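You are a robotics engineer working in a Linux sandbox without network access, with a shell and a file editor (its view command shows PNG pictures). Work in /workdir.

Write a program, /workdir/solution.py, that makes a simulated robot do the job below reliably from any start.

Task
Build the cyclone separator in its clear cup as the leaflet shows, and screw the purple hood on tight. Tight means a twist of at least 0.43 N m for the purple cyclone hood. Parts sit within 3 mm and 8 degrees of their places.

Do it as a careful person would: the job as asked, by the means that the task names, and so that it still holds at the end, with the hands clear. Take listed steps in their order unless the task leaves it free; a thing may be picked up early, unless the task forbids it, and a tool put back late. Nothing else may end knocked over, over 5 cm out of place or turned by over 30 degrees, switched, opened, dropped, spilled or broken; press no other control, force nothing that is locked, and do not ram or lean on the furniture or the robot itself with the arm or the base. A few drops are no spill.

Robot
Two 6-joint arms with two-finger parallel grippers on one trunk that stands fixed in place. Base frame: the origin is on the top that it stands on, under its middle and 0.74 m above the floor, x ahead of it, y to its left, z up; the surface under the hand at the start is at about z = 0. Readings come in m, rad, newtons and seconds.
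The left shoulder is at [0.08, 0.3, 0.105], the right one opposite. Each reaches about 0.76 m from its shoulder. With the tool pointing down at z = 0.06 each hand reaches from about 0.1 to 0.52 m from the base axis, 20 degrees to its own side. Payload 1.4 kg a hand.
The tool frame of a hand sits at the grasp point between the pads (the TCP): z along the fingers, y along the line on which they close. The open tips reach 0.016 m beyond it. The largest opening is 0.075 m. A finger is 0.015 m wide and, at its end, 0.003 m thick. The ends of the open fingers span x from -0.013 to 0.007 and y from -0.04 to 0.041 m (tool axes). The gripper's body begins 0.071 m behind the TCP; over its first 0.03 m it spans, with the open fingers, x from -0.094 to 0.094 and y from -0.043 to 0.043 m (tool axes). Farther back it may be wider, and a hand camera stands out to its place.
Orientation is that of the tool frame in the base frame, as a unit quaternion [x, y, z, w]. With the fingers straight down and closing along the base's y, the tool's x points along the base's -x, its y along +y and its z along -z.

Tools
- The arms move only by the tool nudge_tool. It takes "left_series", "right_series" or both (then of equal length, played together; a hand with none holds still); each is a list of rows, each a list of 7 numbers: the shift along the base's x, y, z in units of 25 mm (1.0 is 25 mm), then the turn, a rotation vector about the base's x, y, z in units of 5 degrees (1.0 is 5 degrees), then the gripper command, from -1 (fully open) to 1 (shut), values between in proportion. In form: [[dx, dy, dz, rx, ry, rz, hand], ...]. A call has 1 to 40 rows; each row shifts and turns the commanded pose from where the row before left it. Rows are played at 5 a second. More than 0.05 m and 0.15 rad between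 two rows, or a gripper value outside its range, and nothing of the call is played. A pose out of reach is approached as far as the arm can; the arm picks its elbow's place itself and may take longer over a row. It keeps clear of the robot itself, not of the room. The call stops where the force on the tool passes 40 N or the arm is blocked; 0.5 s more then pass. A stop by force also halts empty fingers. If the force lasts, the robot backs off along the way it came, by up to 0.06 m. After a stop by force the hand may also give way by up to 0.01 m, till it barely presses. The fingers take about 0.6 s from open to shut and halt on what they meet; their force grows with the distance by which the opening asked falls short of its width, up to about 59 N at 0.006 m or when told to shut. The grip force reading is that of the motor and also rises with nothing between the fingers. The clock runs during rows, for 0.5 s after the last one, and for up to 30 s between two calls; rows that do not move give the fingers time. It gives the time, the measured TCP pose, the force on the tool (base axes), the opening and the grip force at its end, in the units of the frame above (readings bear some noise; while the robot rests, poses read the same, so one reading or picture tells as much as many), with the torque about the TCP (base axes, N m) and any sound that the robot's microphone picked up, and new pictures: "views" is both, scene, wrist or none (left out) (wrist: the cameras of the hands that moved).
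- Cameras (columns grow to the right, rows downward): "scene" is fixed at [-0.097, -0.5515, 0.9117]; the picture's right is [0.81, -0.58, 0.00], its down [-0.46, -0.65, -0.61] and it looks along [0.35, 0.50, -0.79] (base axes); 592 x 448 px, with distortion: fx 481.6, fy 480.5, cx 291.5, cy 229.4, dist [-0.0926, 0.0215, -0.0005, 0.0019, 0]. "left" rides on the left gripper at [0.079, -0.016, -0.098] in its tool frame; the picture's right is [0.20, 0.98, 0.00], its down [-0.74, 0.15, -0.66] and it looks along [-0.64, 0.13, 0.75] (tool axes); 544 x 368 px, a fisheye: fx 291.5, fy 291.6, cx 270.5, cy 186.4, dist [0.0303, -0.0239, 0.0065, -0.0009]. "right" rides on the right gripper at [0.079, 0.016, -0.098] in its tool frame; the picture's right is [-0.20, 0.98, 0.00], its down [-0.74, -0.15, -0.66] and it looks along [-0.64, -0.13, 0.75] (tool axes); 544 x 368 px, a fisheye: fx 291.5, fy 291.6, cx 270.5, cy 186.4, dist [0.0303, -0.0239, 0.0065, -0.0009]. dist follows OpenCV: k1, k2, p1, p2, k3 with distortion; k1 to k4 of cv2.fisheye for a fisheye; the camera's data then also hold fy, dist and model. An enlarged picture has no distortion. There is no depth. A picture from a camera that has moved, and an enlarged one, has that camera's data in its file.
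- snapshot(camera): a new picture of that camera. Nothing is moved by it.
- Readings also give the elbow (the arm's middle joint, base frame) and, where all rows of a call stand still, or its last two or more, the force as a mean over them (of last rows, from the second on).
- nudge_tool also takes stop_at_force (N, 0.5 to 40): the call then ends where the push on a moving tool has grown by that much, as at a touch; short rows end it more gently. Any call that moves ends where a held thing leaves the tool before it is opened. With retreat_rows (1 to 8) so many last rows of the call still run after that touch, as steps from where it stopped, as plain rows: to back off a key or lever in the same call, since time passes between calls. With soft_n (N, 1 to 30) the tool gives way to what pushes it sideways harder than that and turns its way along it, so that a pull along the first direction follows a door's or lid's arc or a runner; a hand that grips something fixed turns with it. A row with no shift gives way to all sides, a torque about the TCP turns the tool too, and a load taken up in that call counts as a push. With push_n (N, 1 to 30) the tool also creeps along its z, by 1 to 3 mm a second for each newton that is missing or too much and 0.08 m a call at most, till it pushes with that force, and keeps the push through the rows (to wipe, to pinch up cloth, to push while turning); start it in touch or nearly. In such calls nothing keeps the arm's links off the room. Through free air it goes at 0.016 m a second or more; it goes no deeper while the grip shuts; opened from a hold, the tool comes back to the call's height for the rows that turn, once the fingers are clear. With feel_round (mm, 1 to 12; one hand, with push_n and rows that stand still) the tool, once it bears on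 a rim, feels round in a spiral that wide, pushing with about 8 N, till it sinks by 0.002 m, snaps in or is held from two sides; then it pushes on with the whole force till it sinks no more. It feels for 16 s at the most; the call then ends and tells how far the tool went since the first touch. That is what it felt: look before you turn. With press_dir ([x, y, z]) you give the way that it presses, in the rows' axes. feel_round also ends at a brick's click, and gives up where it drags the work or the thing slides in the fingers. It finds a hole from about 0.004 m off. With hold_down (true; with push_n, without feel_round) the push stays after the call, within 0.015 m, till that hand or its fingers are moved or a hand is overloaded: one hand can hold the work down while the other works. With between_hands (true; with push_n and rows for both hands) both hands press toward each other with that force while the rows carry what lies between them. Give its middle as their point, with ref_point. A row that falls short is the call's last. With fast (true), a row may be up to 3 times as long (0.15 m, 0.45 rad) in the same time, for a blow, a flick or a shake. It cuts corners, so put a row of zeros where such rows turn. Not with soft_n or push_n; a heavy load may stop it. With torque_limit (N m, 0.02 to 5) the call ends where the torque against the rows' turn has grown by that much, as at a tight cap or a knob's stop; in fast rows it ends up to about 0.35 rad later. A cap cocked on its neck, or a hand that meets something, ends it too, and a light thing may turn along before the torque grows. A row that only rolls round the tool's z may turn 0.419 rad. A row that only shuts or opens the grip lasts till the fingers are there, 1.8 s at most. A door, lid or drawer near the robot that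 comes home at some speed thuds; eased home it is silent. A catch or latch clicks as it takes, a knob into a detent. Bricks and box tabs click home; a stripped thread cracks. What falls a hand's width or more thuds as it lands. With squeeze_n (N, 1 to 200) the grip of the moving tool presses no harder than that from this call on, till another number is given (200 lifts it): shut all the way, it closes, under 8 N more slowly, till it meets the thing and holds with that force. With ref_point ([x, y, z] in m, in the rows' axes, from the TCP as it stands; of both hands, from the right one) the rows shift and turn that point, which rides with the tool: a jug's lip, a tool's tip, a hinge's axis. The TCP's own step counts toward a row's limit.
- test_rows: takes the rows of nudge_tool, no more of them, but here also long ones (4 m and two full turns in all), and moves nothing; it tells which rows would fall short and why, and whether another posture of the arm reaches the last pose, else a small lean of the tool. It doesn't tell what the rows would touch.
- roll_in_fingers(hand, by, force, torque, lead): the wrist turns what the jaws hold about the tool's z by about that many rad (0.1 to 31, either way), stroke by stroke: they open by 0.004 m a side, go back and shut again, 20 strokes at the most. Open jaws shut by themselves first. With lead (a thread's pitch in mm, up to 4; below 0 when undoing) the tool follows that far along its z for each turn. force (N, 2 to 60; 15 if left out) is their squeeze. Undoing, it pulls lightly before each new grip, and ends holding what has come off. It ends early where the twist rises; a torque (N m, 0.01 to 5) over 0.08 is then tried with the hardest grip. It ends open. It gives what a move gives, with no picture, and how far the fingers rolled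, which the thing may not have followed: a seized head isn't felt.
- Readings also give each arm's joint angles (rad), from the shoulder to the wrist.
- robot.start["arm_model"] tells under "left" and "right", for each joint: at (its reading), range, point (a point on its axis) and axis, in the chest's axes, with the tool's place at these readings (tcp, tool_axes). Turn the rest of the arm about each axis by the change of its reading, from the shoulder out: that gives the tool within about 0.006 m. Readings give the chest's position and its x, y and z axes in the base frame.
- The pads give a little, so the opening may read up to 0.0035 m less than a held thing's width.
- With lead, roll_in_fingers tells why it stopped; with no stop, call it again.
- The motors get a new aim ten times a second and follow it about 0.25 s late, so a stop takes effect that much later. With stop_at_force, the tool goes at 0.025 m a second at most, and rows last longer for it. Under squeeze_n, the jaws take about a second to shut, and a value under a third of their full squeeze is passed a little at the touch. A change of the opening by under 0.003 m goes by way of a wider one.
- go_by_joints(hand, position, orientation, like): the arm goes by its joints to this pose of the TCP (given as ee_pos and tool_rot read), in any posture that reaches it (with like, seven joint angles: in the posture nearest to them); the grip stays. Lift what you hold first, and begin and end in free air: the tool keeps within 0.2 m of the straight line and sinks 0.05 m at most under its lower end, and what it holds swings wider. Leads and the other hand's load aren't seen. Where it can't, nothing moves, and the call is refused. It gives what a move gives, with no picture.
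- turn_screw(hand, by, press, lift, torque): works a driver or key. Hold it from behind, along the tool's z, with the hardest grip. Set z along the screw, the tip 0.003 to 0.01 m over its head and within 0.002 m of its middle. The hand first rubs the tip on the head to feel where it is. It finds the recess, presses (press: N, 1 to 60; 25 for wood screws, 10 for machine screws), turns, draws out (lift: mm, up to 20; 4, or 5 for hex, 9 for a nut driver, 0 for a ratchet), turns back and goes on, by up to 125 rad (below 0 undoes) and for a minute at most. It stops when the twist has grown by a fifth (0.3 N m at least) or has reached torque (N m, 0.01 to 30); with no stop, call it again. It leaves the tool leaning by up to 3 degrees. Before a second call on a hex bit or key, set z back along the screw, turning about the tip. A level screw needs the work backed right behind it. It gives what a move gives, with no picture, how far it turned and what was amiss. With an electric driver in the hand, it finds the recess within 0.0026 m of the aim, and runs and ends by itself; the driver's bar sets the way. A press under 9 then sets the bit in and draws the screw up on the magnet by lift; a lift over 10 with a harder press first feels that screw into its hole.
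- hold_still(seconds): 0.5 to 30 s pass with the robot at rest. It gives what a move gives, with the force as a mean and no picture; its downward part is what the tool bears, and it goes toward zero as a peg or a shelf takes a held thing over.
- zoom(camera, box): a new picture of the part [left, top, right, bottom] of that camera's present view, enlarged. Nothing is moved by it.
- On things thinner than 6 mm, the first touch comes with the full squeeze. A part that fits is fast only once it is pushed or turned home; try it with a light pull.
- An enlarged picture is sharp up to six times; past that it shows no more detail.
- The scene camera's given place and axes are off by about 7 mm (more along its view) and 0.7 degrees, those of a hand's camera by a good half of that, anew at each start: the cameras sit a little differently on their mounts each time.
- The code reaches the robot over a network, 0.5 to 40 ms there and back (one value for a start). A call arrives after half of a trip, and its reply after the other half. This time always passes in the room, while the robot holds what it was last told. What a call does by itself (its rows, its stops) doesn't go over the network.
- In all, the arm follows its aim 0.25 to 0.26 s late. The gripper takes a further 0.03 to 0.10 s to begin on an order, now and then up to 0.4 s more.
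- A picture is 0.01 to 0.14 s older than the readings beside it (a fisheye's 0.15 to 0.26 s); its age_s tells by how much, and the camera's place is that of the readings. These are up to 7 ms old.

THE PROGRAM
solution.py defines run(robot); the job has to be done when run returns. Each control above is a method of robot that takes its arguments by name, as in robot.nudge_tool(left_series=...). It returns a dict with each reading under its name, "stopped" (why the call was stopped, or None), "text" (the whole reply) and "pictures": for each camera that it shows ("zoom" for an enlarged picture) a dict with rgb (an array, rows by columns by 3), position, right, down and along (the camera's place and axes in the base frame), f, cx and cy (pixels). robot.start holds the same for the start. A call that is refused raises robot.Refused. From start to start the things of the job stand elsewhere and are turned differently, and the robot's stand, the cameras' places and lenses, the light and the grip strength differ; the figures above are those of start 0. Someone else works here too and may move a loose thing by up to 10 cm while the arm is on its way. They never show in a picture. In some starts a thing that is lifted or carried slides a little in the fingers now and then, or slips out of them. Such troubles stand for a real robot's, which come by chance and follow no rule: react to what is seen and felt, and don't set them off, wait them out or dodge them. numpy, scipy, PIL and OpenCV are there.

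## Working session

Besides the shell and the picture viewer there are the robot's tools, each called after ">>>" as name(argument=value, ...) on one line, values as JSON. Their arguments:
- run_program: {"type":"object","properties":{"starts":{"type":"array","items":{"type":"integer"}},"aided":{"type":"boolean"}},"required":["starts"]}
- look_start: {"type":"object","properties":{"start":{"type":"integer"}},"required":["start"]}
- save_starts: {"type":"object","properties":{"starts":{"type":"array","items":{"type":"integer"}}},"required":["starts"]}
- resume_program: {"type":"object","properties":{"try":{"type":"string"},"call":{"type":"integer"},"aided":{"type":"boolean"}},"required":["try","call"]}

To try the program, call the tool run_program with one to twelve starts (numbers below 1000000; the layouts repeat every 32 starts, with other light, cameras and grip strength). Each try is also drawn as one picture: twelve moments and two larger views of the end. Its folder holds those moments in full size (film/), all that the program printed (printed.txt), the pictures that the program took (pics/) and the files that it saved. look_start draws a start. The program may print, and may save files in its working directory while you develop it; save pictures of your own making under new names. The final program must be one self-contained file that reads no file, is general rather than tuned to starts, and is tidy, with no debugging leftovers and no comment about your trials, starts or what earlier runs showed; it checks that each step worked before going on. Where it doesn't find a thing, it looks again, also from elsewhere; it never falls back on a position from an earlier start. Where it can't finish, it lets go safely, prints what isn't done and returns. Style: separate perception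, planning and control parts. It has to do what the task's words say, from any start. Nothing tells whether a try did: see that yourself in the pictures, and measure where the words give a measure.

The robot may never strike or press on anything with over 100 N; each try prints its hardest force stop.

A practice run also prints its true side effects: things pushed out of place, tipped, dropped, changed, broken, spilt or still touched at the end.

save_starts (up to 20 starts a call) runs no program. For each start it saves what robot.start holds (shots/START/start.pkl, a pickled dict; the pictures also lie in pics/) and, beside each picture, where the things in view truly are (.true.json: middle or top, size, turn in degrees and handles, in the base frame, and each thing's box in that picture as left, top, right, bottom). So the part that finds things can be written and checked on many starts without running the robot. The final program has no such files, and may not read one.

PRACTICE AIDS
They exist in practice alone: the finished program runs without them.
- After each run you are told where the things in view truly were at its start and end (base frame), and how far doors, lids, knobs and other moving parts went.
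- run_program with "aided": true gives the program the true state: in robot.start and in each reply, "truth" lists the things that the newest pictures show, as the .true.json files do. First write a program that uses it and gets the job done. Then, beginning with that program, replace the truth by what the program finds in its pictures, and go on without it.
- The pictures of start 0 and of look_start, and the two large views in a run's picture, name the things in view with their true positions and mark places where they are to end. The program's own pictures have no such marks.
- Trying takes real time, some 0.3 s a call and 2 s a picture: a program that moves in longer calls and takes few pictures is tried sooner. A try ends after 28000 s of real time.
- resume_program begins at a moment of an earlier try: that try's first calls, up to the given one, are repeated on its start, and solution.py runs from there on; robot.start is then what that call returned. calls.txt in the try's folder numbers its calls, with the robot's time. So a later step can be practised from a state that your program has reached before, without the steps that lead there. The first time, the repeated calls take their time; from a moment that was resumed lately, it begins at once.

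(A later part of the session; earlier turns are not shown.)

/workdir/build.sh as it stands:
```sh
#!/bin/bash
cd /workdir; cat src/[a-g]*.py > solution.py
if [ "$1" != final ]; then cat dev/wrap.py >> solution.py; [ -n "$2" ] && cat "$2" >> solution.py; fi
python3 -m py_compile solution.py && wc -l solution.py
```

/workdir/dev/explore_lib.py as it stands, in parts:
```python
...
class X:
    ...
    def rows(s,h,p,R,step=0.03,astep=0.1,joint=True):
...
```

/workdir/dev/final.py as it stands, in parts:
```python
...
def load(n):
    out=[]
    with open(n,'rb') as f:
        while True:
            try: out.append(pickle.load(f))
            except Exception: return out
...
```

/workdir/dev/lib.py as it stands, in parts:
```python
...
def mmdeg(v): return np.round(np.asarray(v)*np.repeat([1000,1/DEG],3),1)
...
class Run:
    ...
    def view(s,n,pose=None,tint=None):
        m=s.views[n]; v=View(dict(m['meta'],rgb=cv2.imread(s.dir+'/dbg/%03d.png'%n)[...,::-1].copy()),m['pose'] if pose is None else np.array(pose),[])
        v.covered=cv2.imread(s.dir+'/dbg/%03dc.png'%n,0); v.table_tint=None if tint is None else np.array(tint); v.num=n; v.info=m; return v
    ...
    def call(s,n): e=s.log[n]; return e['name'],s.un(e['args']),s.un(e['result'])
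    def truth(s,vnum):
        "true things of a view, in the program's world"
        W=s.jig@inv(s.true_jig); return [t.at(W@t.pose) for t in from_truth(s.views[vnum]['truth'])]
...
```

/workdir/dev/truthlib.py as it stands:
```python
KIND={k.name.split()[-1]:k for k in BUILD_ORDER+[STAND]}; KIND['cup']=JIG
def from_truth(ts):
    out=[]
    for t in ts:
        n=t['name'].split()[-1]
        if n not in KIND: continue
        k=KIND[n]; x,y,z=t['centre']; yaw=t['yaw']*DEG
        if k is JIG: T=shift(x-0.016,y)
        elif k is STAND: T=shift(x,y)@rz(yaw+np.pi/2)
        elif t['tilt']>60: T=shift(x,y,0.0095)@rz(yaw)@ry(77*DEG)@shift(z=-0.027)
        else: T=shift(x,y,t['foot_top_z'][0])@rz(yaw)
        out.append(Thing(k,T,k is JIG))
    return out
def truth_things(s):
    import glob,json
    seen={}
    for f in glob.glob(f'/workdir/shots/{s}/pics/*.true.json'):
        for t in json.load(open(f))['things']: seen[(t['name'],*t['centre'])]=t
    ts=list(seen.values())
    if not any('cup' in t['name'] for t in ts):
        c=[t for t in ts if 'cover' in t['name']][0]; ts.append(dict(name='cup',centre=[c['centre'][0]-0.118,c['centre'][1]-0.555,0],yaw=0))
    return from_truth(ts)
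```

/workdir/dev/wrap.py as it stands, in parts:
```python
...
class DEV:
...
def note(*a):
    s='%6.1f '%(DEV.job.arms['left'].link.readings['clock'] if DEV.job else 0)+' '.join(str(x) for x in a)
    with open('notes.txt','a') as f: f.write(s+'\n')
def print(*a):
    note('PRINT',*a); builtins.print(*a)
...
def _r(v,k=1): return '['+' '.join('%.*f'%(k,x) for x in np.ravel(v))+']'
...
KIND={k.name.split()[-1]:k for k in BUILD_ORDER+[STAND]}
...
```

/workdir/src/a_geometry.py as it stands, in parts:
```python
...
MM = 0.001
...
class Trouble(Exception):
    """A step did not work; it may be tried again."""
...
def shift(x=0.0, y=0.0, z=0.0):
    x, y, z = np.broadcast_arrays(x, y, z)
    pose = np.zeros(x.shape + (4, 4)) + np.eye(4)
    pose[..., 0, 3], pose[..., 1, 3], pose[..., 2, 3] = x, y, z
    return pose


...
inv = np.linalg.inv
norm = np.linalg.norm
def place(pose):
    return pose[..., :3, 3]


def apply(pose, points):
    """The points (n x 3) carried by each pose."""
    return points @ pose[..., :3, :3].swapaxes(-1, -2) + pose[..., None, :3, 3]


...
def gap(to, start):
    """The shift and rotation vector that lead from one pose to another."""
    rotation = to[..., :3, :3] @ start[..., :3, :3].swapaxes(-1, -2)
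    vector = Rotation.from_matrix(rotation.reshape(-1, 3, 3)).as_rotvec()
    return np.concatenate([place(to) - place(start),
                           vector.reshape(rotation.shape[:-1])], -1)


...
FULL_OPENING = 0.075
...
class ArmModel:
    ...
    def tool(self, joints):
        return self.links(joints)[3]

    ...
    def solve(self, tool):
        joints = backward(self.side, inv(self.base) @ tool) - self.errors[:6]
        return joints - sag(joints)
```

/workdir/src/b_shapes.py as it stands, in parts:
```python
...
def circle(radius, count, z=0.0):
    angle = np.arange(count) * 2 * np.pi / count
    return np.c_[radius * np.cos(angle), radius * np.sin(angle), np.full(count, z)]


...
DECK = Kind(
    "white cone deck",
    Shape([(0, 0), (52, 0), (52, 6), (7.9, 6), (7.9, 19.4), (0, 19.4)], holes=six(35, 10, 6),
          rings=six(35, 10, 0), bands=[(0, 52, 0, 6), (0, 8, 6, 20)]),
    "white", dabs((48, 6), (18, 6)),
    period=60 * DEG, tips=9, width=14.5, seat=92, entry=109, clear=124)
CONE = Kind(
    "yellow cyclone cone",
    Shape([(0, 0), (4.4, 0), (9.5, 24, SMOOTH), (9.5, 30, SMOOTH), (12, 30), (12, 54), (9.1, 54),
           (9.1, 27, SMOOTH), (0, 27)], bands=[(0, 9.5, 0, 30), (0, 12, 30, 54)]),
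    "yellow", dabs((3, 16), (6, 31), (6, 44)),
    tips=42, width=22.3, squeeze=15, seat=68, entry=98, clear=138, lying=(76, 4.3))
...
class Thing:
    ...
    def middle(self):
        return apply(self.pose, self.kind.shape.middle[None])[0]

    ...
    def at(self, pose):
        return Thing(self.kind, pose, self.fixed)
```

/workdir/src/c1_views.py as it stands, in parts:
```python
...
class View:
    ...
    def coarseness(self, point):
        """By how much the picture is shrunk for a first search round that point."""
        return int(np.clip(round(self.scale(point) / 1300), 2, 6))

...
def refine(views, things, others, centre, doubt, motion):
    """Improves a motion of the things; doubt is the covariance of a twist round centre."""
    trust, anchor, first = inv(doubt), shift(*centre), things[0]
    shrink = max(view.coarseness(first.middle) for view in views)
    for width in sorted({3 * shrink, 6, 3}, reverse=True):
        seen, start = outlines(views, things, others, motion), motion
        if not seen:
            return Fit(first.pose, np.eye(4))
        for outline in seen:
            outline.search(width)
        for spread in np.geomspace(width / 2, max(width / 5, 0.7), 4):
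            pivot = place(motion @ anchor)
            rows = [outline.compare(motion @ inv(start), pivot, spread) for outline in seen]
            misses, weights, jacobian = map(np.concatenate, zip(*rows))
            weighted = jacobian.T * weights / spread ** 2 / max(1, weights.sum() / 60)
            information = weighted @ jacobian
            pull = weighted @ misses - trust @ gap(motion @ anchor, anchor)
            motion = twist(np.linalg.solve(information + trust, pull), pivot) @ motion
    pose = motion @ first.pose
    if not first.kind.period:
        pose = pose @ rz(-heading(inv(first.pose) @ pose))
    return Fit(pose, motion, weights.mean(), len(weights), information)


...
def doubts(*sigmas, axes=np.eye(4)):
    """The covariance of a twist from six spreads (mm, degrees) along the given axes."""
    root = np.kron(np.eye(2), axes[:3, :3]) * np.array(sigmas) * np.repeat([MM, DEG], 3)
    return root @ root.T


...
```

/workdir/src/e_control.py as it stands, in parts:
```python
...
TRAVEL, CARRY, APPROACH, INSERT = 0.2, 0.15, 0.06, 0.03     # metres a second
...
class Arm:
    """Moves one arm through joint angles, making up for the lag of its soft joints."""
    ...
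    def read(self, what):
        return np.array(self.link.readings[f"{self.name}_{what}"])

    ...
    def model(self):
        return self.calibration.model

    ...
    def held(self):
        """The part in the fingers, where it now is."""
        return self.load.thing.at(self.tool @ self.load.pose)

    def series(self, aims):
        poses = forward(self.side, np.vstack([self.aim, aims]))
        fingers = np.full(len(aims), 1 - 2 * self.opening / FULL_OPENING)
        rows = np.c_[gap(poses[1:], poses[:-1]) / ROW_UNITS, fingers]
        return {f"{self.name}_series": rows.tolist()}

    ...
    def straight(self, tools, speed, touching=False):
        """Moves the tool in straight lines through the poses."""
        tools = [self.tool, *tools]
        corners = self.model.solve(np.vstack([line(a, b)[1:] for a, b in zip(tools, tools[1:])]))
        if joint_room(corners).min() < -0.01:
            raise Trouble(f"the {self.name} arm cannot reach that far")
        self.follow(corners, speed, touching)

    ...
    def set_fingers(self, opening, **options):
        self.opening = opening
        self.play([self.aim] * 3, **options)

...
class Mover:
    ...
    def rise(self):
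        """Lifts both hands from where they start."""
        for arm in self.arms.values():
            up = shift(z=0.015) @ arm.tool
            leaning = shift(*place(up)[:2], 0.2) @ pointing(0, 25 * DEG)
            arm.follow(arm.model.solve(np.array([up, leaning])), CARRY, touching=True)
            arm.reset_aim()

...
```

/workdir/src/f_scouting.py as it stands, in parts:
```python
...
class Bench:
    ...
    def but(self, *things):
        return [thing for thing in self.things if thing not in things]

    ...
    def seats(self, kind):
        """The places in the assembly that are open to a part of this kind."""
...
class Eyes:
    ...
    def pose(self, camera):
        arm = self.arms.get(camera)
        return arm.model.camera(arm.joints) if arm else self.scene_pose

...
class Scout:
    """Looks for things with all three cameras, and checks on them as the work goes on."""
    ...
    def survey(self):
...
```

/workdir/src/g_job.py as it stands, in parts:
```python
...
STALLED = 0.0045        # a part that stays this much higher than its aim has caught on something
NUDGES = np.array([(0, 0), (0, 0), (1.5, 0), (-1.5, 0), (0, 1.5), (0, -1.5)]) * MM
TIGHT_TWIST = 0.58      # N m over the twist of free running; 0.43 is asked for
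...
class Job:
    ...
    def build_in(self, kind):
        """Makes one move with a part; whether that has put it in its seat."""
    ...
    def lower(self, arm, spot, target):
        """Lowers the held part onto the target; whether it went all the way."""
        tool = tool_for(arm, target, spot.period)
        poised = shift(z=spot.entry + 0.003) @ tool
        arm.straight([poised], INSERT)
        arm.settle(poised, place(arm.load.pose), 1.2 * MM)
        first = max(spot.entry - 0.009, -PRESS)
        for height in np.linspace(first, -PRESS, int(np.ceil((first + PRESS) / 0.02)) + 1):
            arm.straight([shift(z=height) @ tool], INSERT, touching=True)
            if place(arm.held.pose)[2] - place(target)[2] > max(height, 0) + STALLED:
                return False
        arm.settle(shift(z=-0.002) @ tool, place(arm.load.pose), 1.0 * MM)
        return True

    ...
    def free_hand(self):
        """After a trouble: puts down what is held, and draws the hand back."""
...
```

```bash
cd /workdir; cat > /tmp/t2.py <<'EOF'
exec(open('/workdir/dev/lib.py').read())
for r,n in (('26.38',171),('26.45',153),('26.39',156)):
    R=Run(r); name,a,res=R.call(n); v,th,oth=a
    print(r,n,mmdeg(gap(res.motion,np.eye(4)))[3:])
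    for sig in ((15,15,3.5,0.8,0.8,10),(15,15,3.5,0.8,0.8,0.01)):
        m=res.pose@inv(th.pose); s=''
        for k in range(4):
            f=refine([v],[th],oth,th.middle,doubts(*sig),m); m=f.motion; s+=' %.2f(%.0f)'%(f.support,mmdeg(gap(m,np.eye(4)))[5])
        print(sig,s,mmdeg(gap(th.at(f.pose).pose@shift(z=0.027),th.pose@shift(z=0.027))))
EOF
python3 /tmp/t2.py
```

```text
26.38 171 [ 0.6 -0.5 -9.1]
(15, 15, 3.5, 0.8, 0.8, 10)  0.32(-10) 0.23(-4) 0.33(-12) 0.49(-9) [-1.5 -8.1  1.9  0.2 -0.4  0. ]
(15, 15, 3.5, 0.8, 0.8, 0.01)  0.70(0) 0.70(0) 0.70(0) 0.70(0) [-0.9 -6.7  3.7 -0.5 -0.2 -0. ]
26.45 153 [  0.9   0.1 -13.3]
(15, 15, 3.5, 0.8, 0.8, 10)  0.63(10) 0.20(2) 0.32(21) 0.31(1) [-2.4 -6.4 -1.   1.   0.   0. ]
(15, 15, 3.5, 0.8, 0.8, 0.01)  0.66(-0) 0.66(-0) 0.67(-0) 0.66(-0) [-1.4 -3.8  1.5 -0.2  0.5  0. ]
26.39 156 [-0.1  0.7  5. ]
(15, 15, 3.5, 0.8, 0.8, 10)  0.51(0) 0.39(14) 0.55(0) 0.46(11) [ 2.6 -0.7 -1.4 -0.2  0.9 -0. ]
(15, 15, 3.5, 0.8, 0.8, 0.01)  0.66(0) 0.66(0) 0.66(0) 0.66(0) [ 0.1 -0.4  0.9 -0.2 -0.3  0. ]
```

```bash
cd /workdir; python3 - <<'EOF'
p='src/c1_views.py'; s=open(p).read()
s=s.replace('''    shrink = max(view.coarseness(first.middle) for view in views)
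    for width''','''    shrink = max(view.coarseness(first.middle) for view in views)
    spin = np.r_[0, 0, 0, (motion @ first.pose)[:3, 2]]
    no_spin = np.outer(spin, spin) * (0 if first.kind.period else 1e10)     # for round things
    for width''')
s=s.replace("np.linalg.solve(information + trust, pull)","np.linalg.solve(information + trust + no_spin, pull)")
open(p,'w').write(s)
EOF
cat > dev/remeasure.py <<'EOF'
"""re-runs logged measure_* calls with the current source; prints per kind/call statistics"""
exec(open('/workdir/dev/lib.py').read())
from collections import defaultdict
S=defaultdict(list)
for rn in sys.argv[1:]:
  R=Run(rn)
  for e in R.log:
    if e['name'] in('measure_loose','measure_held','measure_seated'):
        name,a,r=R.call(e['n']); f=globals()[name](*a); v=a[0][-1] if isinstance(a[0],list) else a[0]
        c=[t for t in R.truth(v.num) if t.kind is a[1].kind]
        if not c or (r.support<0.2 and f.support<0.2): continue
        t=min(c,key=lambda t:norm(t.middle-a[1].middle))
        S[name[8:],a[1].kind.name.split()[-1]].append((r.support,f.support,norm(a[1].at(r.pose).middle-t.middle)*1000,norm(a[1].at(f.pose).middle-t.middle)*1000))
        if f.support<r.support-0.05 or f.support<0.5: print(rn,e['n'],name,a[1].kind.name,'%.2f->%.2f'%(r.support,f.support))
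for k in sorted(S):
    v=np.array(S[k]); print('%-7s %-10s n%-3d sup %.2f->%.2f min %.2f->%.2f  err med %.1f->%.1f'%(*k,len(v),*v[:,:2].mean(0),*v[:,:2].min(0),*np.median(v[:,2:],0)))
EOF
export OMP_NUM_THREADS=1; time python3 dev/remeasure.py 26.34 26.37 26.38 26.39 26.42 26.45
```

```text
held    cartridge  n12  sup 0.70->0.70 min 0.66->0.66  err med 2.4->2.4
held    cone       n72  sup 0.65->0.65 min 0.59->0.58  err med 2.0->2.0
held    deck       n15  sup 0.71->0.71 min 0.64->0.64  err med 1.9->1.9
held    disc       n12  sup 0.70->0.70 min 0.67->0.67  err med 1.9->1.9
held    hood       n12  sup 0.56->0.56 min 0.54->0.54  err med 1.8->1.8
held    shroud     n14  sup 0.75->0.75 min 0.71->0.71  err med 2.6->2.6
held    skirt      n12  sup 0.82->0.82 min 0.80->0.80  err med 1.7->1.7
held    tube       n12  sup 0.78->0.78 min 0.73->0.73  err med 1.5->1.5
loose   cartridge  n6   sup 0.72->0.72 min 0.68->0.68  err med 3.0->3.0
loose   cone       n42  sup 0.66->0.70 min 0.34->0.63  err med 2.4->2.1
loose   deck       n6   sup 0.80->0.80 min 0.79->0.79  err med 2.8->2.8
loose   disc       n6   sup 0.75->0.75 min 0.74->0.74  err med 1.3->1.3
loose   hood       n6   sup 0.60->0.60 min 0.59->0.59  err med 1.7->1.7
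loose   shroud     n8   sup 0.71->0.71 min 0.65->0.66  err med 1.7->1.6
loose   skirt      n7   sup 0.78->0.81 min 0.56->0.79  err med 1.7->1.6
loose   tube       n6   sup 0.75->0.75 min 0.72->0.72  err med 1.4->1.2
seated  cartridge  n6   sup 0.71->0.72 min 0.70->0.70  err med 0.7->0.7
seated  cone       n36  sup 0.76->0.76 min 0.68->0.68  err med 2.1->2.1
seated  deck       n6   sup 0.80->0.80 min 0.76->0.76  err med 1.2->1.2
seated  disc       n6   sup 0.70->0.70 min 0.66->0.66  err med 1.6->1.6
seated  hood       n6   sup 0.57->0.57 min 0.53->0.53  err med 1.4->1.3
seated  shroud     n6   sup 0.70->0.70 min 0.66->0.66  err med 1.7->1.7
seated  skirt      n6   sup 0.78->0.78 min 0.75->0.75  err med 1.1->1.1
seated  tube       n6   sup 0.82->0.82 min 0.79->0.79  err med 1.4->1.4
real	1m21.228s
user	1m18.194s
sys	0m2.950s
```

```bash
cd /workdir; for d in runs/02[3-6]_start*; do echo -n "$(basename $d): "; awk '/choose_move/{on=/SHROUD/; if(on) printf "\n   %s p%s:", $(NF-17+0)=="" ? "" : $9, $13} on&&/ v0\./{w=$NF; if (w<6) printf " %s",w} on&&/measure_held/{match($0,/moved \[[^]]*\]/); printf " (%s)", substr($0,RSTART+7,RLENGTH-8)} on&&/left the tool/&&/>>/{printf " OUT"}' $d/notes.txt; echo; done 2>&1 | cut -c1-250
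```

```text
023_start32: 
024_start32: 
   left p20: 2.3 (-1.1 -0.2 -0.1 -0.2 0.0 0.0) 2.0 2.0 (2.6 -0.9 -1.4 -0.9 -2.8 0.0) 2.0 2.0 2.0 2.0 2.0 2.0
025_start33: 
   left p20: 2.7 (-0.3 0.8 1.8 1.0 -0.8 -0.0) 2.7 2.7 (-0.1 -0.0 -0.1 -0.0 0.1 -0.0) 2.7 2.5 2.5 2.7
025_start34: 
   right p20: 2.8 (0.2 -0.1 0.6 -0.4 -0.7 0.0) 2.8 2.8 (-0.0 -0.0 -0.1 0.0 0.1 -0.0) 2.8 2.8 2.8 2.8
025_start35: 
   right p20: 3.3 (0.4 0.3 1.4 0.1 -0.6 0.0) 3.3 3.3 (0.0 -0.1 0.1 -0.1 -0.1 0.0) 3.3 3.3 3.3 3.3
025_start36: 
   left p20: 3.0 (0.3 -1.5 1.5 -1.1 -0.0 0.0) 3.0 3.0 (-0.0 -0.1 0.1 -0.1 0.1 0.0) 3.0 3.0 3.0 3.0
026_start34: 
   left p20: 1.9 (0.7 0.8 0.2 0.6 0.1 -0.0) OUT 0.1
   left p20: 3.0 (0.5 0.6 0.7 0.1 -0.3 -0.0) 3.0 3.0 (-0.0 -0.0 -0.1 -0.0 0.0 0.0) 3.0 3.0 3.0 3.0 3.0 3.0 3.0 3.0 3.0 3.0
026_start37: 
   left p20: 2.9 (0.2 1.3 -0.2 0.0 -0.0 -0.0) OUT 0.0
   left p20: 2.8 (-0.6 -0.0 2.0 -1.3 -0.2 -0.0) 3.0 3.0 (0.1 0.1 -0.2 0.1 -0.1 -0.0) 3.0 3.0 3.0 3.0 3.0 3.0 3.0 3.0
026_start38: 
   right p20: 2.5 (0.6 0.8 1.3 0.1 -0.1 0.0) 2.5 2.5 (0.1 -0.0 -0.1 -0.1 -0.0 0.0) 2.5 2.5 2.5 2.5 2.5
026_start39: 
   left p20: 2.4 (0.4 -0.1 1.9 -1.3 -0.5 0.0) 2.4 2.4 (0.0 -0.1 -0.1 -0.1 0.0 0.0) 2.4 2.4 2.4 2.4 2.4 2.4 2.4 2.4
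026_start42: 
   right p20: 2.7 (0.1 0.4 0.8 -0.6 -0.4 0.0) 2.7 2.7 (0.1 -0.1 -0.1 -0.0 -0.0 -0.0) 2.7 2.7 2.7 2.7 2.7 2.7
026_start45: 
   right p20: 3.3 (-1.2 -0.1 0.4 -0.5 -0.6 0.0) 3.3 3.3 (-0.0 0.3 -0.3 0.3 0.0 -0.0) 3.3 3.3 3.3 3.3
```

```bash
cd /workdir; python3 - <<'EOF'
p='src/g_job.py'; s=open(p).read()
a='''            arm.straight([shift(z=height) @ tool], INSERT, touching=True)
            if place(arm.held.pose)[2] - place(target)[2] > max(height, 0) + STALLED:
                return False
'''
b='''            for way in (shift(z=[height]), shift(*WIGGLE.T) @ shift(z=height)):
                arm.straight(way @ tool, INSERT, touching=True)
                if place(arm.held.pose)[2] - place(target)[2] < max(height, 0) + STALLED:
                    break
            else:
                return False
'''
assert a in s; s=s.replace(a,b)
s=s.replace('''NUDGES =''','''WIGGLE = np.vstack([circle(2 * MM, 5, -0.003), (0, 0, -0.003)])
NUDGES =''')
open(p,'w').write(s)
EOF
cat > dev/drop.py <<'EOF'


# ---- practice only: let parts fall on purpose, to see how they land and to try the recovery
class DROP:
    rng=np.random.default_rng(int(os.getcwd().split('start')[-1])+1000*int(os.getcwd().split('/')[-1][:3])); at=None; done=0; chance={}; default=1.0; stats_only=False; last=None
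_carry=Job.carry
def _dropping_carry(self,arm,spot):
    key=len(self.to_do)
    if key!=DROP.last and spot.final:
        DROP.last=key
        if DROP.rng.random()<DROP.chance.get(arm.load.thing.kind,DROP.default): DROP.at=DROP.rng.uniform(0.05,1.0)
    try: _carry(self,arm,spot)
    finally: DROP.at=None
Job.carry=_dropping_carry
_play=Arm.play
def _dropping_play(self,aims,**o):
    if DROP.at is None or not self.load or len(aims)<4: return _play(self,aims,**o)
    f,DROP.at=DROP.at,None; k=min(max(1,int(f*len(aims))),len(aims)-1,36); batch=np.array(list(aims[:k])+[aims[min(k+i,len(aims)-1)] for i in range(3)])
    ser=self.series(batch); rows=ser[self.name+'_series']; kind=self.load.thing.kind
    for r in rows[k:]: r[6]=1-2*min(kind.width*MM+0.012,FULL_OPENING)/FULL_OPENING
    P=self.model.tool(batch[k])@self.load.pose
    self.link.call('nudge_tool',**ser); self.aim=batch[-1]; self.link.call('hold_still',seconds=2); self.set_fingers(0.0)
    seen={}
    for cam in ('scene',self.name):
        for t in self.link.call('snapshot',camera=cam).get('truth',[]): seen[(t['name'],*t['centre'])]=t
    W=DEV.true_jig@inv(DEV.job.bench.jig.pose); known=[apply(W,t.middle[None])[0] for t in DEV.job.bench.but(self.load.thing)]
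    out=[t for t in seen.values() if t['name'].split()[-1] in KIND and min(norm(np.array(t['centre'])-q) for q in known)>0.012]
    rel=lambda p:_r((np.array(p)-place(DEV.true_jig))*1000,0)
    note('DROP %s f%.2f from'%(kind.name.split()[-1],f),rel(place(W@P)),'->',*['%s %s tilt %s;'%(t['name'].split()[-1],rel(t['centre']),t['tilt']) for t in out])
    raise Trouble('dropped on purpose')
Arm.play=_dropping_play
EOF
cat > dev/drop_stats.py <<'EOF'
def _stats_run(self):
    self.mover.rise(); self.scout.survey(); broken=False
    while self.to_do:
        kind=self.to_do[0]; self.failed_moves=[]; ok=False
        for attempt in range(1 if broken else 4):
            try:
                if self.build_in(kind): ok=True; break
            except Trouble as t:
                note('PRINT',kind.name,t)
                try: self.free_hand()
                except Trouble: pass
                if 'not found' in str(t): break
        if not ok and kind is not CONE: broken=True
        if broken and not any(t.kind is DECK for t in self.bench.assembly): self.bench.things.append(Thing(DECK,self.bench.seats(DECK)[0].pose,True)); self.bench.things=[t for t in self.bench.things if t.kind is not DECK or t.fixed]
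        self.to_do.pop(0)
Job.run=_stats_run
_search=Scout.search
Scout.search=lambda s,views,region=None,looks=8:_search(s,views,region,looks if len(s.bench.assembly)<2 and DROP.last is None else min(looks,2))
EOF
cat dev/drop.py dev/drop_stats.py > /tmp/extra.py; ./build.sh dev /tmp/extra.py
```

```text
2422 solution.py
```

>>> run_program(starts=[64,65,67,72,73,75,76,78], aided=true)

```text
start 64: the program ran to its end; ended at 344 s after 375 calls; force stops 0; side effects: none; picture: runs/027_start64/film.png
truly, at the start (base frame, m): grey dust tube middle [0.443, 0.103, 0.034], turned 120.0 degrees; orange dust skirt middle [0.258, 0.349, 0.014], turned 76.0 degrees; mesh shroud middle [0.442, 0.268, 0.025], turned 62.0 degrees; white cone deck middle [0.455, 0.441, 0.01], turned 142.0 degrees; yellow cyclone cone middle [0.076, -0.092, 0.027], turned 170.0 degrees; yellow cyclone cone middle [0.217, 0.243, 0.027], turned 12.0 degrees; yellow cyclone cone middle [0.13, 0.036, 0.027], turned -100.0 degrees; yellow cyclone cone middle [0.346, -0.145, 0.027], turned 173.0 degrees; yellow cyclone cone middle [0.172, -0.335, 0.027], turned -73.0 degrees; yellow cyclone cone middle [0.445, 0.02, 0.027], turned 63.0 degrees; blue vortex disc middle [0.427, -0.1, 0.018], turned -90.0 degrees; small pleated cartridge middle [0.301, -0.335, 0.015], turned 140.0 degrees; purple cyclone hood middle [0.489, -0.269, 0.053], turned -121.0 degrees; cone stand middle [0.282, -0.13, 0.02], turned -90.0 degrees; clear cyclone cup middle [0.308, 0.065, 0.049], turned -90.0 degrees; cyclone leaflet middle [0.636, 0.065, 0.133], turned -90.0 degrees
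truly, at the end (base frame, m): grey dust tube middle [0.489, 0.19, 0.026], turned -86.0 degrees; orange dust skirt middle [0.258, 0.349, 0.014], turned 76.0 degrees; mesh shroud middle [0.442, 0.268, 0.025], turned 62.0 degrees; white cone deck middle [0.455, 0.441, 0.01], turned 142.0 degrees; yellow cyclone cone middle [0.257, -0.036, 0.01], turned -94.0 degrees; yellow cyclone cone middle [0.228, 0.228, 0.027], turned 4.0 degrees; yellow cyclone cone middle [0.171, 0.051, 0.01], turned -98.0 degrees; yellow cyclone cone middle [0.346, -0.145, 0.027], turned 173.0 degrees; yellow cyclone cone middle [0.172, -0.335, 0.027], turned -73.0 degrees; yellow cyclone cone middle [0.316, 0.084, 0.041], turned 94.0 degrees; blue vortex disc middle [0.471, -0.02, 0.02], turned 42.0 degrees; small pleated cartridge middle [0.404, -0.229, 0.026], turned -84.0 degrees; purple cyclone hood middle [0.444, 0.108, 0.05], turned 41.0 degrees; red comb middle [0.302, 0.62, 0.024], turned -90.0 degrees; comb board middle [0.272, 0.62, 0.011], turned -90.0 degrees; clear turbo brush cover middle [0.426, 0.62, 0.029], turned -90.0 degrees
end; to do: 0 real 611

start 65: the program ran to its end; ended at 461 s after 450 calls; force stops 0; side effects: none; picture: runs/027_start65/film.png
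truly, at the start (base frame, m): grey dust tube middle [0.121, 0.157, 0.034], turned 168.0 degrees; orange dust skirt middle [0.305, 0.355, 0.014], turned -91.0 degrees; mesh shroud middle [0.427, 0.204, 0.025], turned 89.0 degrees; white cone deck middle [0.513, 0.387, 0.01], turned -168.0 degrees; yellow cyclone cone middle [0.175, -0.056, 0.027], turned 97.0 degrees; yellow cyclone cone middle [0.143, -0.105, 0.027], turned -144.0 degrees; yellow cyclone cone middle [0.385, -0.05, 0.027], turned -128.0 degrees; yellow cyclone cone middle [0.455, 0.013, 0.027], turned 110.0 degrees; yellow cyclone cone middle [0.224, -0.223, 0.027], turned -16.0 degrees; yellow cyclone cone middle [0.207, -0.099, 0.027], turned -172.0 degrees; blue vortex disc middle [0.41, -0.153, 0.018], turned 11.0 degrees; small pleated cartridge middle [0.354, -0.299, 0.015], turned -63.0 degrees; purple cyclone hood middle [0.578, -0.291, 0.053], turned -22.0 degrees; cone stand middle [0.282, -0.13, 0.02], turned -90.0 degrees; clear cyclone cup middle [0.308, 0.065, 0.049], turned -90.0 degrees; cyclone leaflet middle [0.636, 0.065, 0.133], turned -90.0 degrees
truly, at the end (base frame, m): grey dust tube middle [0.282, 0.043, 0.052], turned -124.0 degrees; orange dust skirt middle [0.305, 0.355, 0.014], turned -91.0 degrees; mesh shroud middle [0.427, 0.204, 0.025], turned 89.0 degrees; white cone deck middle [0.513, 0.387, 0.01], turned -168.0 degrees; yellow cyclone cone middle [0.174, -0.054, 0.027], turned 97.0 degrees; yellow cyclone cone middle [0.169, 0.024, 0.01], turned -118.0 degrees; yellow cyclone cone middle [0.362, -0.056, 0.01], turned 77.0 degrees; yellow cyclone cone middle [0.496, 0.024, 0.01], turned 116.0 degrees; yellow cyclone cone middle [0.285, -0.118, 0.067],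 turned -23.0 degrees; yellow cyclone cone middle [0.207, -0.099, 0.027], turned -172.0 degrees; blue vortex disc middle [0.3, 0.1, 0.062], turned -29.0 degrees; small pleated cartridge middle [0.399, -0.109, 0.015], turned -31.0 degrees; purple cyclone hood middle [0.487, -0.065, 0.053], turned 92.0 degrees; cone stand middle [0.282, -0.13, 0.02], turned -90.0 degrees; bearing block middle [0.247, 0.652, 0.022], turned -90.0 degrees; bearing block middle [0.247, 0.588, 0.022], turned -90.0 degrees
end; to do: 0 real 765

start 67: the program ran to its end; ended at 431 s after 430 calls; force stops 0; side effects: none; picture: runs/027_start67/film.png
truly, at the start (base frame, m): grey dust tube middle [0.327, 0.025, 0.034], turned 104.0 degrees; orange dust skirt middle [0.182, 0.111, 0.014], turned -179.0 degrees; mesh shroud middle [0.458, 0.053, 0.025], turned -87.0 degrees; white cone deck middle [0.449, 0.196, 0.01], turned -93.0 degrees; yellow cyclone cone middle [0.468, -0.098, 0.027], turned 21.0 degrees; yellow cyclone cone middle [0.159, -0.08, 0.027], turned 69.0 degrees; yellow cyclone cone middle [0.333, -0.483, 0.027], turned -73.0 degrees; yellow cyclone cone middle [0.441, -0.18, 0.027], turned 83.0 degrees; yellow cyclone cone middle [0.254, 0.026, 0.027], turned 12.0 degrees; yellow cyclone cone middle [0.39, -0.437, 0.027], turned 19.0 degrees; blue vortex disc middle [0.41, -0.277, 0.018], turned -3.0 degrees; small pleated cartridge middle [0.14, -0.484, 0.015], turned 50.0 degrees; purple cyclone hood middle [0.545, -0.478, 0.053], turned 52.0 degrees; clear turbo brush cover middle [0.426, 0.42, 0.029], turned -90.0 degrees; cone stand middle [0.282, -0.33, 0.02], turned -90.0 degrees; red comb middle [0.302, 0.42, 0.024], turned -90.0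 degrees
truly, at the end (base frame, m): grey dust tube middle [0.344, 0.018, 0.034], turned -133.0 degrees; orange dust skirt middle [0.182, 0.111, 0.014], turned -179.0 degrees; mesh shroud middle [0.458, 0.053, 0.025], turned -87.0 degrees; white cone deck middle [0.449, 0.196, 0.01], turned -93.0 degrees; yellow cyclone cone middle [0.298, -0.107, 0.033], turned -7.0 degrees; yellow cyclone cone middle [0.259, -0.134, 0.024], turned 137.0 degrees; yellow cyclone cone middle [0.333, -0.483, 0.027], turned -73.0 degrees; yellow cyclone cone middle [0.424, -0.186, 0.01], turned 114.0 degrees; yellow cyclone cone middle [0.307, -0.032, 0.01], turned 46.0 degrees; yellow cyclone cone middle [0.348, -0.231, 0.01], turned -73.0 degrees; blue vortex disc middle [0.403, -0.273, 0.018], turned -3.0 degrees; small pleated cartridge middle [0.161, -0.484, 0.015], turned 58.0 degrees; purple cyclone hood middle [0.486, -0.382, 0.053], turned 61.0 degrees; cone stand middle [0.282, -0.33, 0.02], turned -90.0 degrees; clear cyclone cup middle [0.307, -0.135, 0.049], turned -90.0 degrees
end; to do: 0 real 681

start 72: the program ran to its end; ended at 371 s after 344 calls; force stops 0; side effects: none; picture: runs/027_start72/film.png
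truly, at the start (base frame, m): grey dust tube middle [0.395, 0.335, 0.034], turned -76.0 degrees; orange dust skirt middle [0.248, 0.264, 0.014], turned 54.0 degrees; mesh shroud middle [0.411, 0.188, 0.025], turned -91.0 degrees; white cone deck middle [0.522, 0.369, 0.01], turned 45.0 degrees; yellow cyclone cone middle [0.217, -0.319, 0.027], turned -135.0 degrees; yellow cyclone cone middle [0.446, -0.037, 0.027], turned 118.0 degrees; yellow cyclone cone middle [0.266, -0.325, 0.027], turned -177.0 degrees; yellow cyclone cone middle [0.247, 0.139, 0.027], turned 141.0 degrees; yellow cyclone cone middle [0.163, -0.185, 0.027], turned -84.0 degrees; yellow cyclone cone middle [0.119, -0.08, 0.027], turned 29.0 degrees; blue vortex disc middle [0.452, -0.147, 0.018], turned -103.0 degrees; small pleated cartridge middle [0.127, -0.003, 0.015], turned -98.0 degrees; purple cyclone hood middle [0.458, -0.324, 0.053], turned 116.0 degrees; cone stand middle [0.282, -0.18, 0.02], turned -90.0 degrees; clear turbo brush cover middle [0.426, 0.57, 0.029], turned -90.0 degrees; bearing block middle [0.247, 0.538, 0.022], turned -90.0 degrees
truly, at the end (base frame, m): grey dust tube middle [0.419, 0.19, 0.026], turned -76.0 degrees; orange dust skirt middle [0.248, 0.264, 0.014], turned 54.0 degrees; mesh shroud middle [0.413, 0.188, 0.025], turned -92.0 degrees; white cone deck middle [0.522, 0.369, 0.01], turned 45.0 degrees; yellow cyclone cone middle [0.217, -0.319, 0.027], turned -135.0 degrees; yellow cyclone cone middle [0.446, -0.037, 0.027], turned 118.0 degrees; yellow cyclone cone middle [0.266, -0.325, 0.027], turned -177.0 degrees; yellow cyclone cone middle [0.287, 0.108, 0.027], turned 135.0 degrees; yellow cyclone cone middle [0.163, -0.185, 0.027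], turned -84.0 degrees; yellow cyclone cone middle [0.153, -0.049, 0.027], turned 35.0 degrees; blue vortex disc middle [0.376, -0.084, 0.031], turned -93.0 degrees; small pleated cartridge middle [0.135, 0.087, 0.015], turned -98.0 degrees; purple cyclone hood middle [0.271, 0.008, 0.129], turned 139.0 degrees; bearing block middle [0.247, 0.538, 0.022], turned -90.0 degrees; red comb middle [0.302, 0.57, 0.024], turned -90.0 degrees; bearing block middle [0.247, 0.602, 0.022], turned -90.0 degrees
end; to do: 0 real 575

start 73: the program ran to its end; ended at 364 s after 385 calls; force stops 0; side effects: none; picture: runs/027_start73/film.png
truly, at the start (base frame, m): grey dust tube middle [0.385, -0.108, 0.034], turned 92.0 degrees; orange dust skirt middle [0.192, 0.265, 0.014], turned -68.0 degrees; mesh shroud middle [0.368, 0.081, 0.025], turned -141.0 degrees; white cone deck middle [0.37, 0.27, 0.01], turned -105.0 degrees; yellow cyclone cone middle [0.086, -0.421, 0.027], turned -63.0 degrees; yellow cyclone cone middle [0.093, -0.088, 0.027], turned 128.0 degrees; yellow cyclone cone middle [0.26, -0.437, 0.027], turned -42.0 degrees; yellow cyclone cone middle [0.168, -0.451, 0.027], turned -90.0 degrees; yellow cyclone cone middle [0.117, -0.027, 0.027], turned 86.0 degrees; yellow cyclone cone middle [0.426, -0.305, 0.027], turned 148.0 degrees; blue vortex disc middle [0.394, -0.219, 0.018], turned -6.0 degrees; small pleated cartridge middle [0.019, -0.157, 0.015], turned 22.0 degrees; purple cyclone hood middle [0.44, -0.426, 0.053], turned -28.0 degrees; cone stand middle [0.232, -0.28, 0.02], turned -90.0 degrees; clear turbo brush cover middle [0.376, 0.47, 0.029], turned -90.0 degrees; red comb middle [0.252, 0.47, 0.024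], turned -90.0 degrees
truly, at the end (base frame, m): grey dust tube middle [0.429, -0.138, 0.034], turned 50.0 degrees; orange dust skirt middle [0.192, 0.265, 0.014], turned -68.0 degrees; mesh shroud middle [0.368, 0.081, 0.025], turned -141.0 degrees; white cone deck middle [0.37, 0.27, 0.01], turned -105.0 degrees; yellow cyclone cone middle [0.086, -0.421, 0.027], turned -63.0 degrees; yellow cyclone cone middle [0.099, -0.044, 0.011], turned 129.0 degrees; yellow cyclone cone middle [0.35, -0.139, 0.017], turned 163.0 degrees; yellow cyclone cone middle [0.168, -0.451, 0.027], turned -90.0 degrees; yellow cyclone cone middle [0.132, -0.039, 0.01], turned 10.0 degrees; blue vortex disc middle [0.372, -0.22, 0.018], turned -6.0 degrees; small pleated cartridge middle [0.019, -0.157, 0.015], turned 22.0 degrees; purple cyclone hood middle [0.217, -0.087, 0.121], turned 128.0 degrees; red comb middle [0.252, 0.47, 0.024], turned -90.0 degrees; bearing block middle [0.197, 0.438, 0.022], turned -90.0 degrees; comb board middle [0.222, 0.47, 0.011], turned -90.0 degrees; clear turbo brush cover middle [0.376, 0.47, 0.029], turned -90.0 degrees
end; to do: 0 real 640

start 75: the program ran to its end; ended at 476 s after 414 calls; force stops 0; side effects: none; picture: runs/027_start75/film.png
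truly, at the start (base frame, m): grey dust tube middle [0.138, 0.133, 0.034], turned 11.0 degrees; orange dust skirt middle [0.244, 0.271, 0.014], turned -66.0 degrees; mesh shroud middle [0.389, 0.173, 0.025], turned -93.0 degrees; white cone deck middle [0.458, 0.308, 0.01], turned -86.0 degrees; yellow cyclone cone middle [0.127, -0.028, 0.027], turned 144.0 degrees; yellow cyclone cone middle [0.215, 0.122, 0.027], turned 79.0 degrees; yellow cyclone cone middle [0.381, -0.389, 0.027], turned 129.0 degrees; yellow cyclone cone middle [0.447, -0.174, 0.027], turned -16.0 degrees; yellow cyclone cone middle [0.371, -0.164, 0.027], turned 137.0 degrees; yellow cyclone cone middle [0.428, -0.119, 0.027], turned 74.0 degrees; blue vortex disc middle [0.461, -0.024, 0.018], turned 161.0 degrees; small pleated cartridge middle [0.175, -0.18, 0.015], turned -63.0 degrees; purple cyclone hood middle [0.545, -0.369, 0.053], turned -118.0 degrees; cone stand middle [0.282, -0.23, 0.02], turned -90.0 degrees; clear turbo brush cover middle [0.426, 0.52, 0.029], turned -90.0 degrees; red comb middle [0.302, 0.52, 0.024], turned -90.0 degrees
truly, at the end (base frame, m): grey dust tube middle [0.292, -0.034, 0.048], turned -23.0 degrees; orange dust skirt middle [0.244, 0.271, 0.014], turned -66.0 degrees; mesh shroud middle [0.389, 0.173, 0.025], turned -93.0 degrees; white cone deck middle [0.458, 0.308, 0.01], turned -86.0 degrees; yellow cyclone cone middle [0.255, -0.031, 0.024], turned 163.0 degrees; yellow cyclone cone middle [0.215, 0.122, 0.027], turned 79.0 degrees; yellow cyclone cone middle [0.313, -0.127, 0.015], turned 33.0 degrees; yellow cyclone cone middle [0.281, -0.074, 0.024], turned 49.0 degrees; yellow cyclone cone middle [0.413, -0.094, 0.011], turned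 17.0 degrees; blue vortex disc middle [0.323, -0.04, 0.102], turned 151.0 degrees; small pleated cartridge middle [0.185, -0.163, 0.015], turned -60.0 degrees; purple cyclone hood middle [0.417, -0.154, 0.064], turned -66.0 degrees; cone stand middle [0.282, -0.23, 0.02], turned -90.0 degrees; bearing block middle [0.247, 0.552, 0.022], turned -90.0 degrees
end; to do: 0 real 750

start 76: the program ran to its end; ended at 193 s after 257 calls; force stops 0; side effects: none; picture: runs/027_start76/film.png
truly, at the start (base frame, m): grey dust tube middle [0.474, -0.184, 0.034], turned 171.0 degrees; orange dust skirt middle [0.244, 0.003, 0.014], turned -26.0 degrees; mesh shroud middle [0.422, -0.061, 0.025], turned -84.0 degrees; white cone deck middle [0.517, 0.125, 0.01], turned 144.0 degrees; yellow cyclone cone middle [0.5, -0.253, 0.027], turned -47.0 degrees; yellow cyclone cone middle [0.166, -0.485, 0.027], turned 33.0 degrees; yellow cyclone cone middle [0.181, -0.402, 0.027], turned -168.0 degrees; yellow cyclone cone middle [0.378, -0.52, 0.027], turned -162.0 degrees; yellow cyclone cone middle [0.189, -0.332, 0.027], turned 11.0 degrees; yellow cyclone cone middle [0.12, -0.618, 0.027], turned -102.0 degrees; blue vortex disc middle [0.402, -0.382, 0.018], turned -95.0 degrees; small pleated cartridge middle [0.303, -0.611, 0.015], turned 146.0 degrees; purple cyclone hood middle [0.509, -0.574, 0.053], turned 15.0 degrees; clear turbo brush cover middle [0.426, 0.32, 0.029], turned -90.0 degrees; red comb middle [0.302, 0.32, 0.024], turned -90.0 degrees; clear cyclone cup middle [0.308, -0.235, 0.049], turned -90.0 degrees
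truly, at the end (base frame, m): grey dust tube middle [0.487, -0.182, 0.026], turned -126.0 degrees; orange dust skirt middle [0.244, 0.003, 0.014], turned -26.0 degrees; mesh shroud middle [0.422, -0.061, 0.025], turned -84.0 degrees; white cone deck middle [0.517, 0.125, 0.01], turned 144.0 degrees; yellow cyclone cone middle [0.5, -0.253, 0.027], turned -47.0 degrees; yellow cyclone cone middle [0.166, -0.485, 0.027], turned 33.0 degrees; yellow cyclone cone middle [0.181, -0.402, 0.027], turned -168.0 degrees; yellow cyclone cone middle [0.378, -0.52, 0.027], turned -162.0 degrees; yellow cyclone cone middle [0.185, -0.289, 0.01], turned 134.0 degrees; yellow cyclone cone middle [0.12, -0.618, 0.027], turned -102.0 degrees; blue vortex disc middle [0.402, -0.382, 0.018], turned -95.0 degrees; small pleated cartridge middle [0.303, -0.611, 0.015], turned 146.0 degrees; purple cyclone hood middle [0.509, -0.574, 0.053], turned 15.0 degrees; turbo brush shell middle [0.308, 0.545, 0.026], turned -90.0 degrees; bearing block middle [0.247, 0.352, 0.022], turned -90.0 degrees; red comb middle [0.302, 0.32, 0.024], turned -90.0 degrees
end; to do: 0 real 369

start 78: the program ran to its end; ended at 367 s after 429 calls; force stops 0; side effects: none; picture: runs/027_start78/film.png
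truly, at the start (base frame, m): grey dust tube middle [0.187, 0.11, 0.034], turned 94.0 degrees; orange dust skirt middle [0.338, 0.443, 0.014], turned 129.0 degrees; mesh shroud middle [0.427, 0.258, 0.025], turned 104.0 degrees; white cone deck middle [0.555, 0.44, 0.01], turned 18.0 degrees; yellow cyclone cone middle [0.368, -0.221, 0.027], turned 9.0 degrees; yellow cyclone cone middle [0.105, 0.124, 0.027], turned 149.0 degrees; yellow cyclone cone middle [0.157, -0.223, 0.027], turned 94.0 degrees; yellow cyclone cone middle [0.494, 0.076, 0.027], turned 58.0 degrees; yellow cyclone cone middle [0.426, 0.045, 0.027], turned -25.0 degrees; yellow cyclone cone middle [0.107, -0.074, 0.027], turned 107.0 degrees; blue vortex disc middle [0.441, -0.078, 0.018], turned -72.0 degrees; small pleated cartridge middle [0.36, -0.317, 0.015], turned 35.0 degrees; purple cyclone hood middle [0.519, -0.263, 0.053], turned -142.0 degrees; cone stand middle [0.282, -0.13, 0.02], turned -90.0 degrees; clear cyclone cup middle [0.308, 0.065, 0.049], turned -90.0 degrees; cyclone leaflet middle [0.636, 0.065, 0.133], turned -90.0 degrees
truly, at the end (base frame, m): grey dust tube middle [0.139, 0.093, 0.026], turned 91.0 degrees; orange dust skirt middle [0.338, 0.443, 0.014], turned 129.0 degrees; mesh shroud middle [0.427, 0.258, 0.025], turned 104.0 degrees; white cone deck middle [0.555, 0.44, 0.01], turned 18.0 degrees; yellow cyclone cone middle [0.329, 0.002, 0.036], turned 52.0 degrees; yellow cyclone cone middle [0.074, 0.132, 0.01], turned 106.0 degrees; yellow cyclone cone middle [0.313, -0.03, 0.01], turned 88.0 degrees; yellow cyclone cone middle [0.494, 0.076, 0.027], turned 57.0 degrees; yellow cyclone cone middle [0.478, 0.136, 0.01], turned 56.0 degrees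; yellow cyclone cone middle [0.199, 0.03, 0.01], turned 157.0 degrees; blue vortex disc middle [0.441, -0.078, 0.018], turned -72.0 degrees; small pleated cartridge middle [0.424, -0.331, 0.015], turned 36.0 degrees; purple cyclone hood middle [0.512, -0.265, 0.053], turned -142.0 degrees; bearing block middle [0.247, 0.652, 0.022], turned -90.0 degrees; bearing block middle [0.247, 0.588, 0.022], turned -90.0 degrees
end; to do: 0 real 623
```

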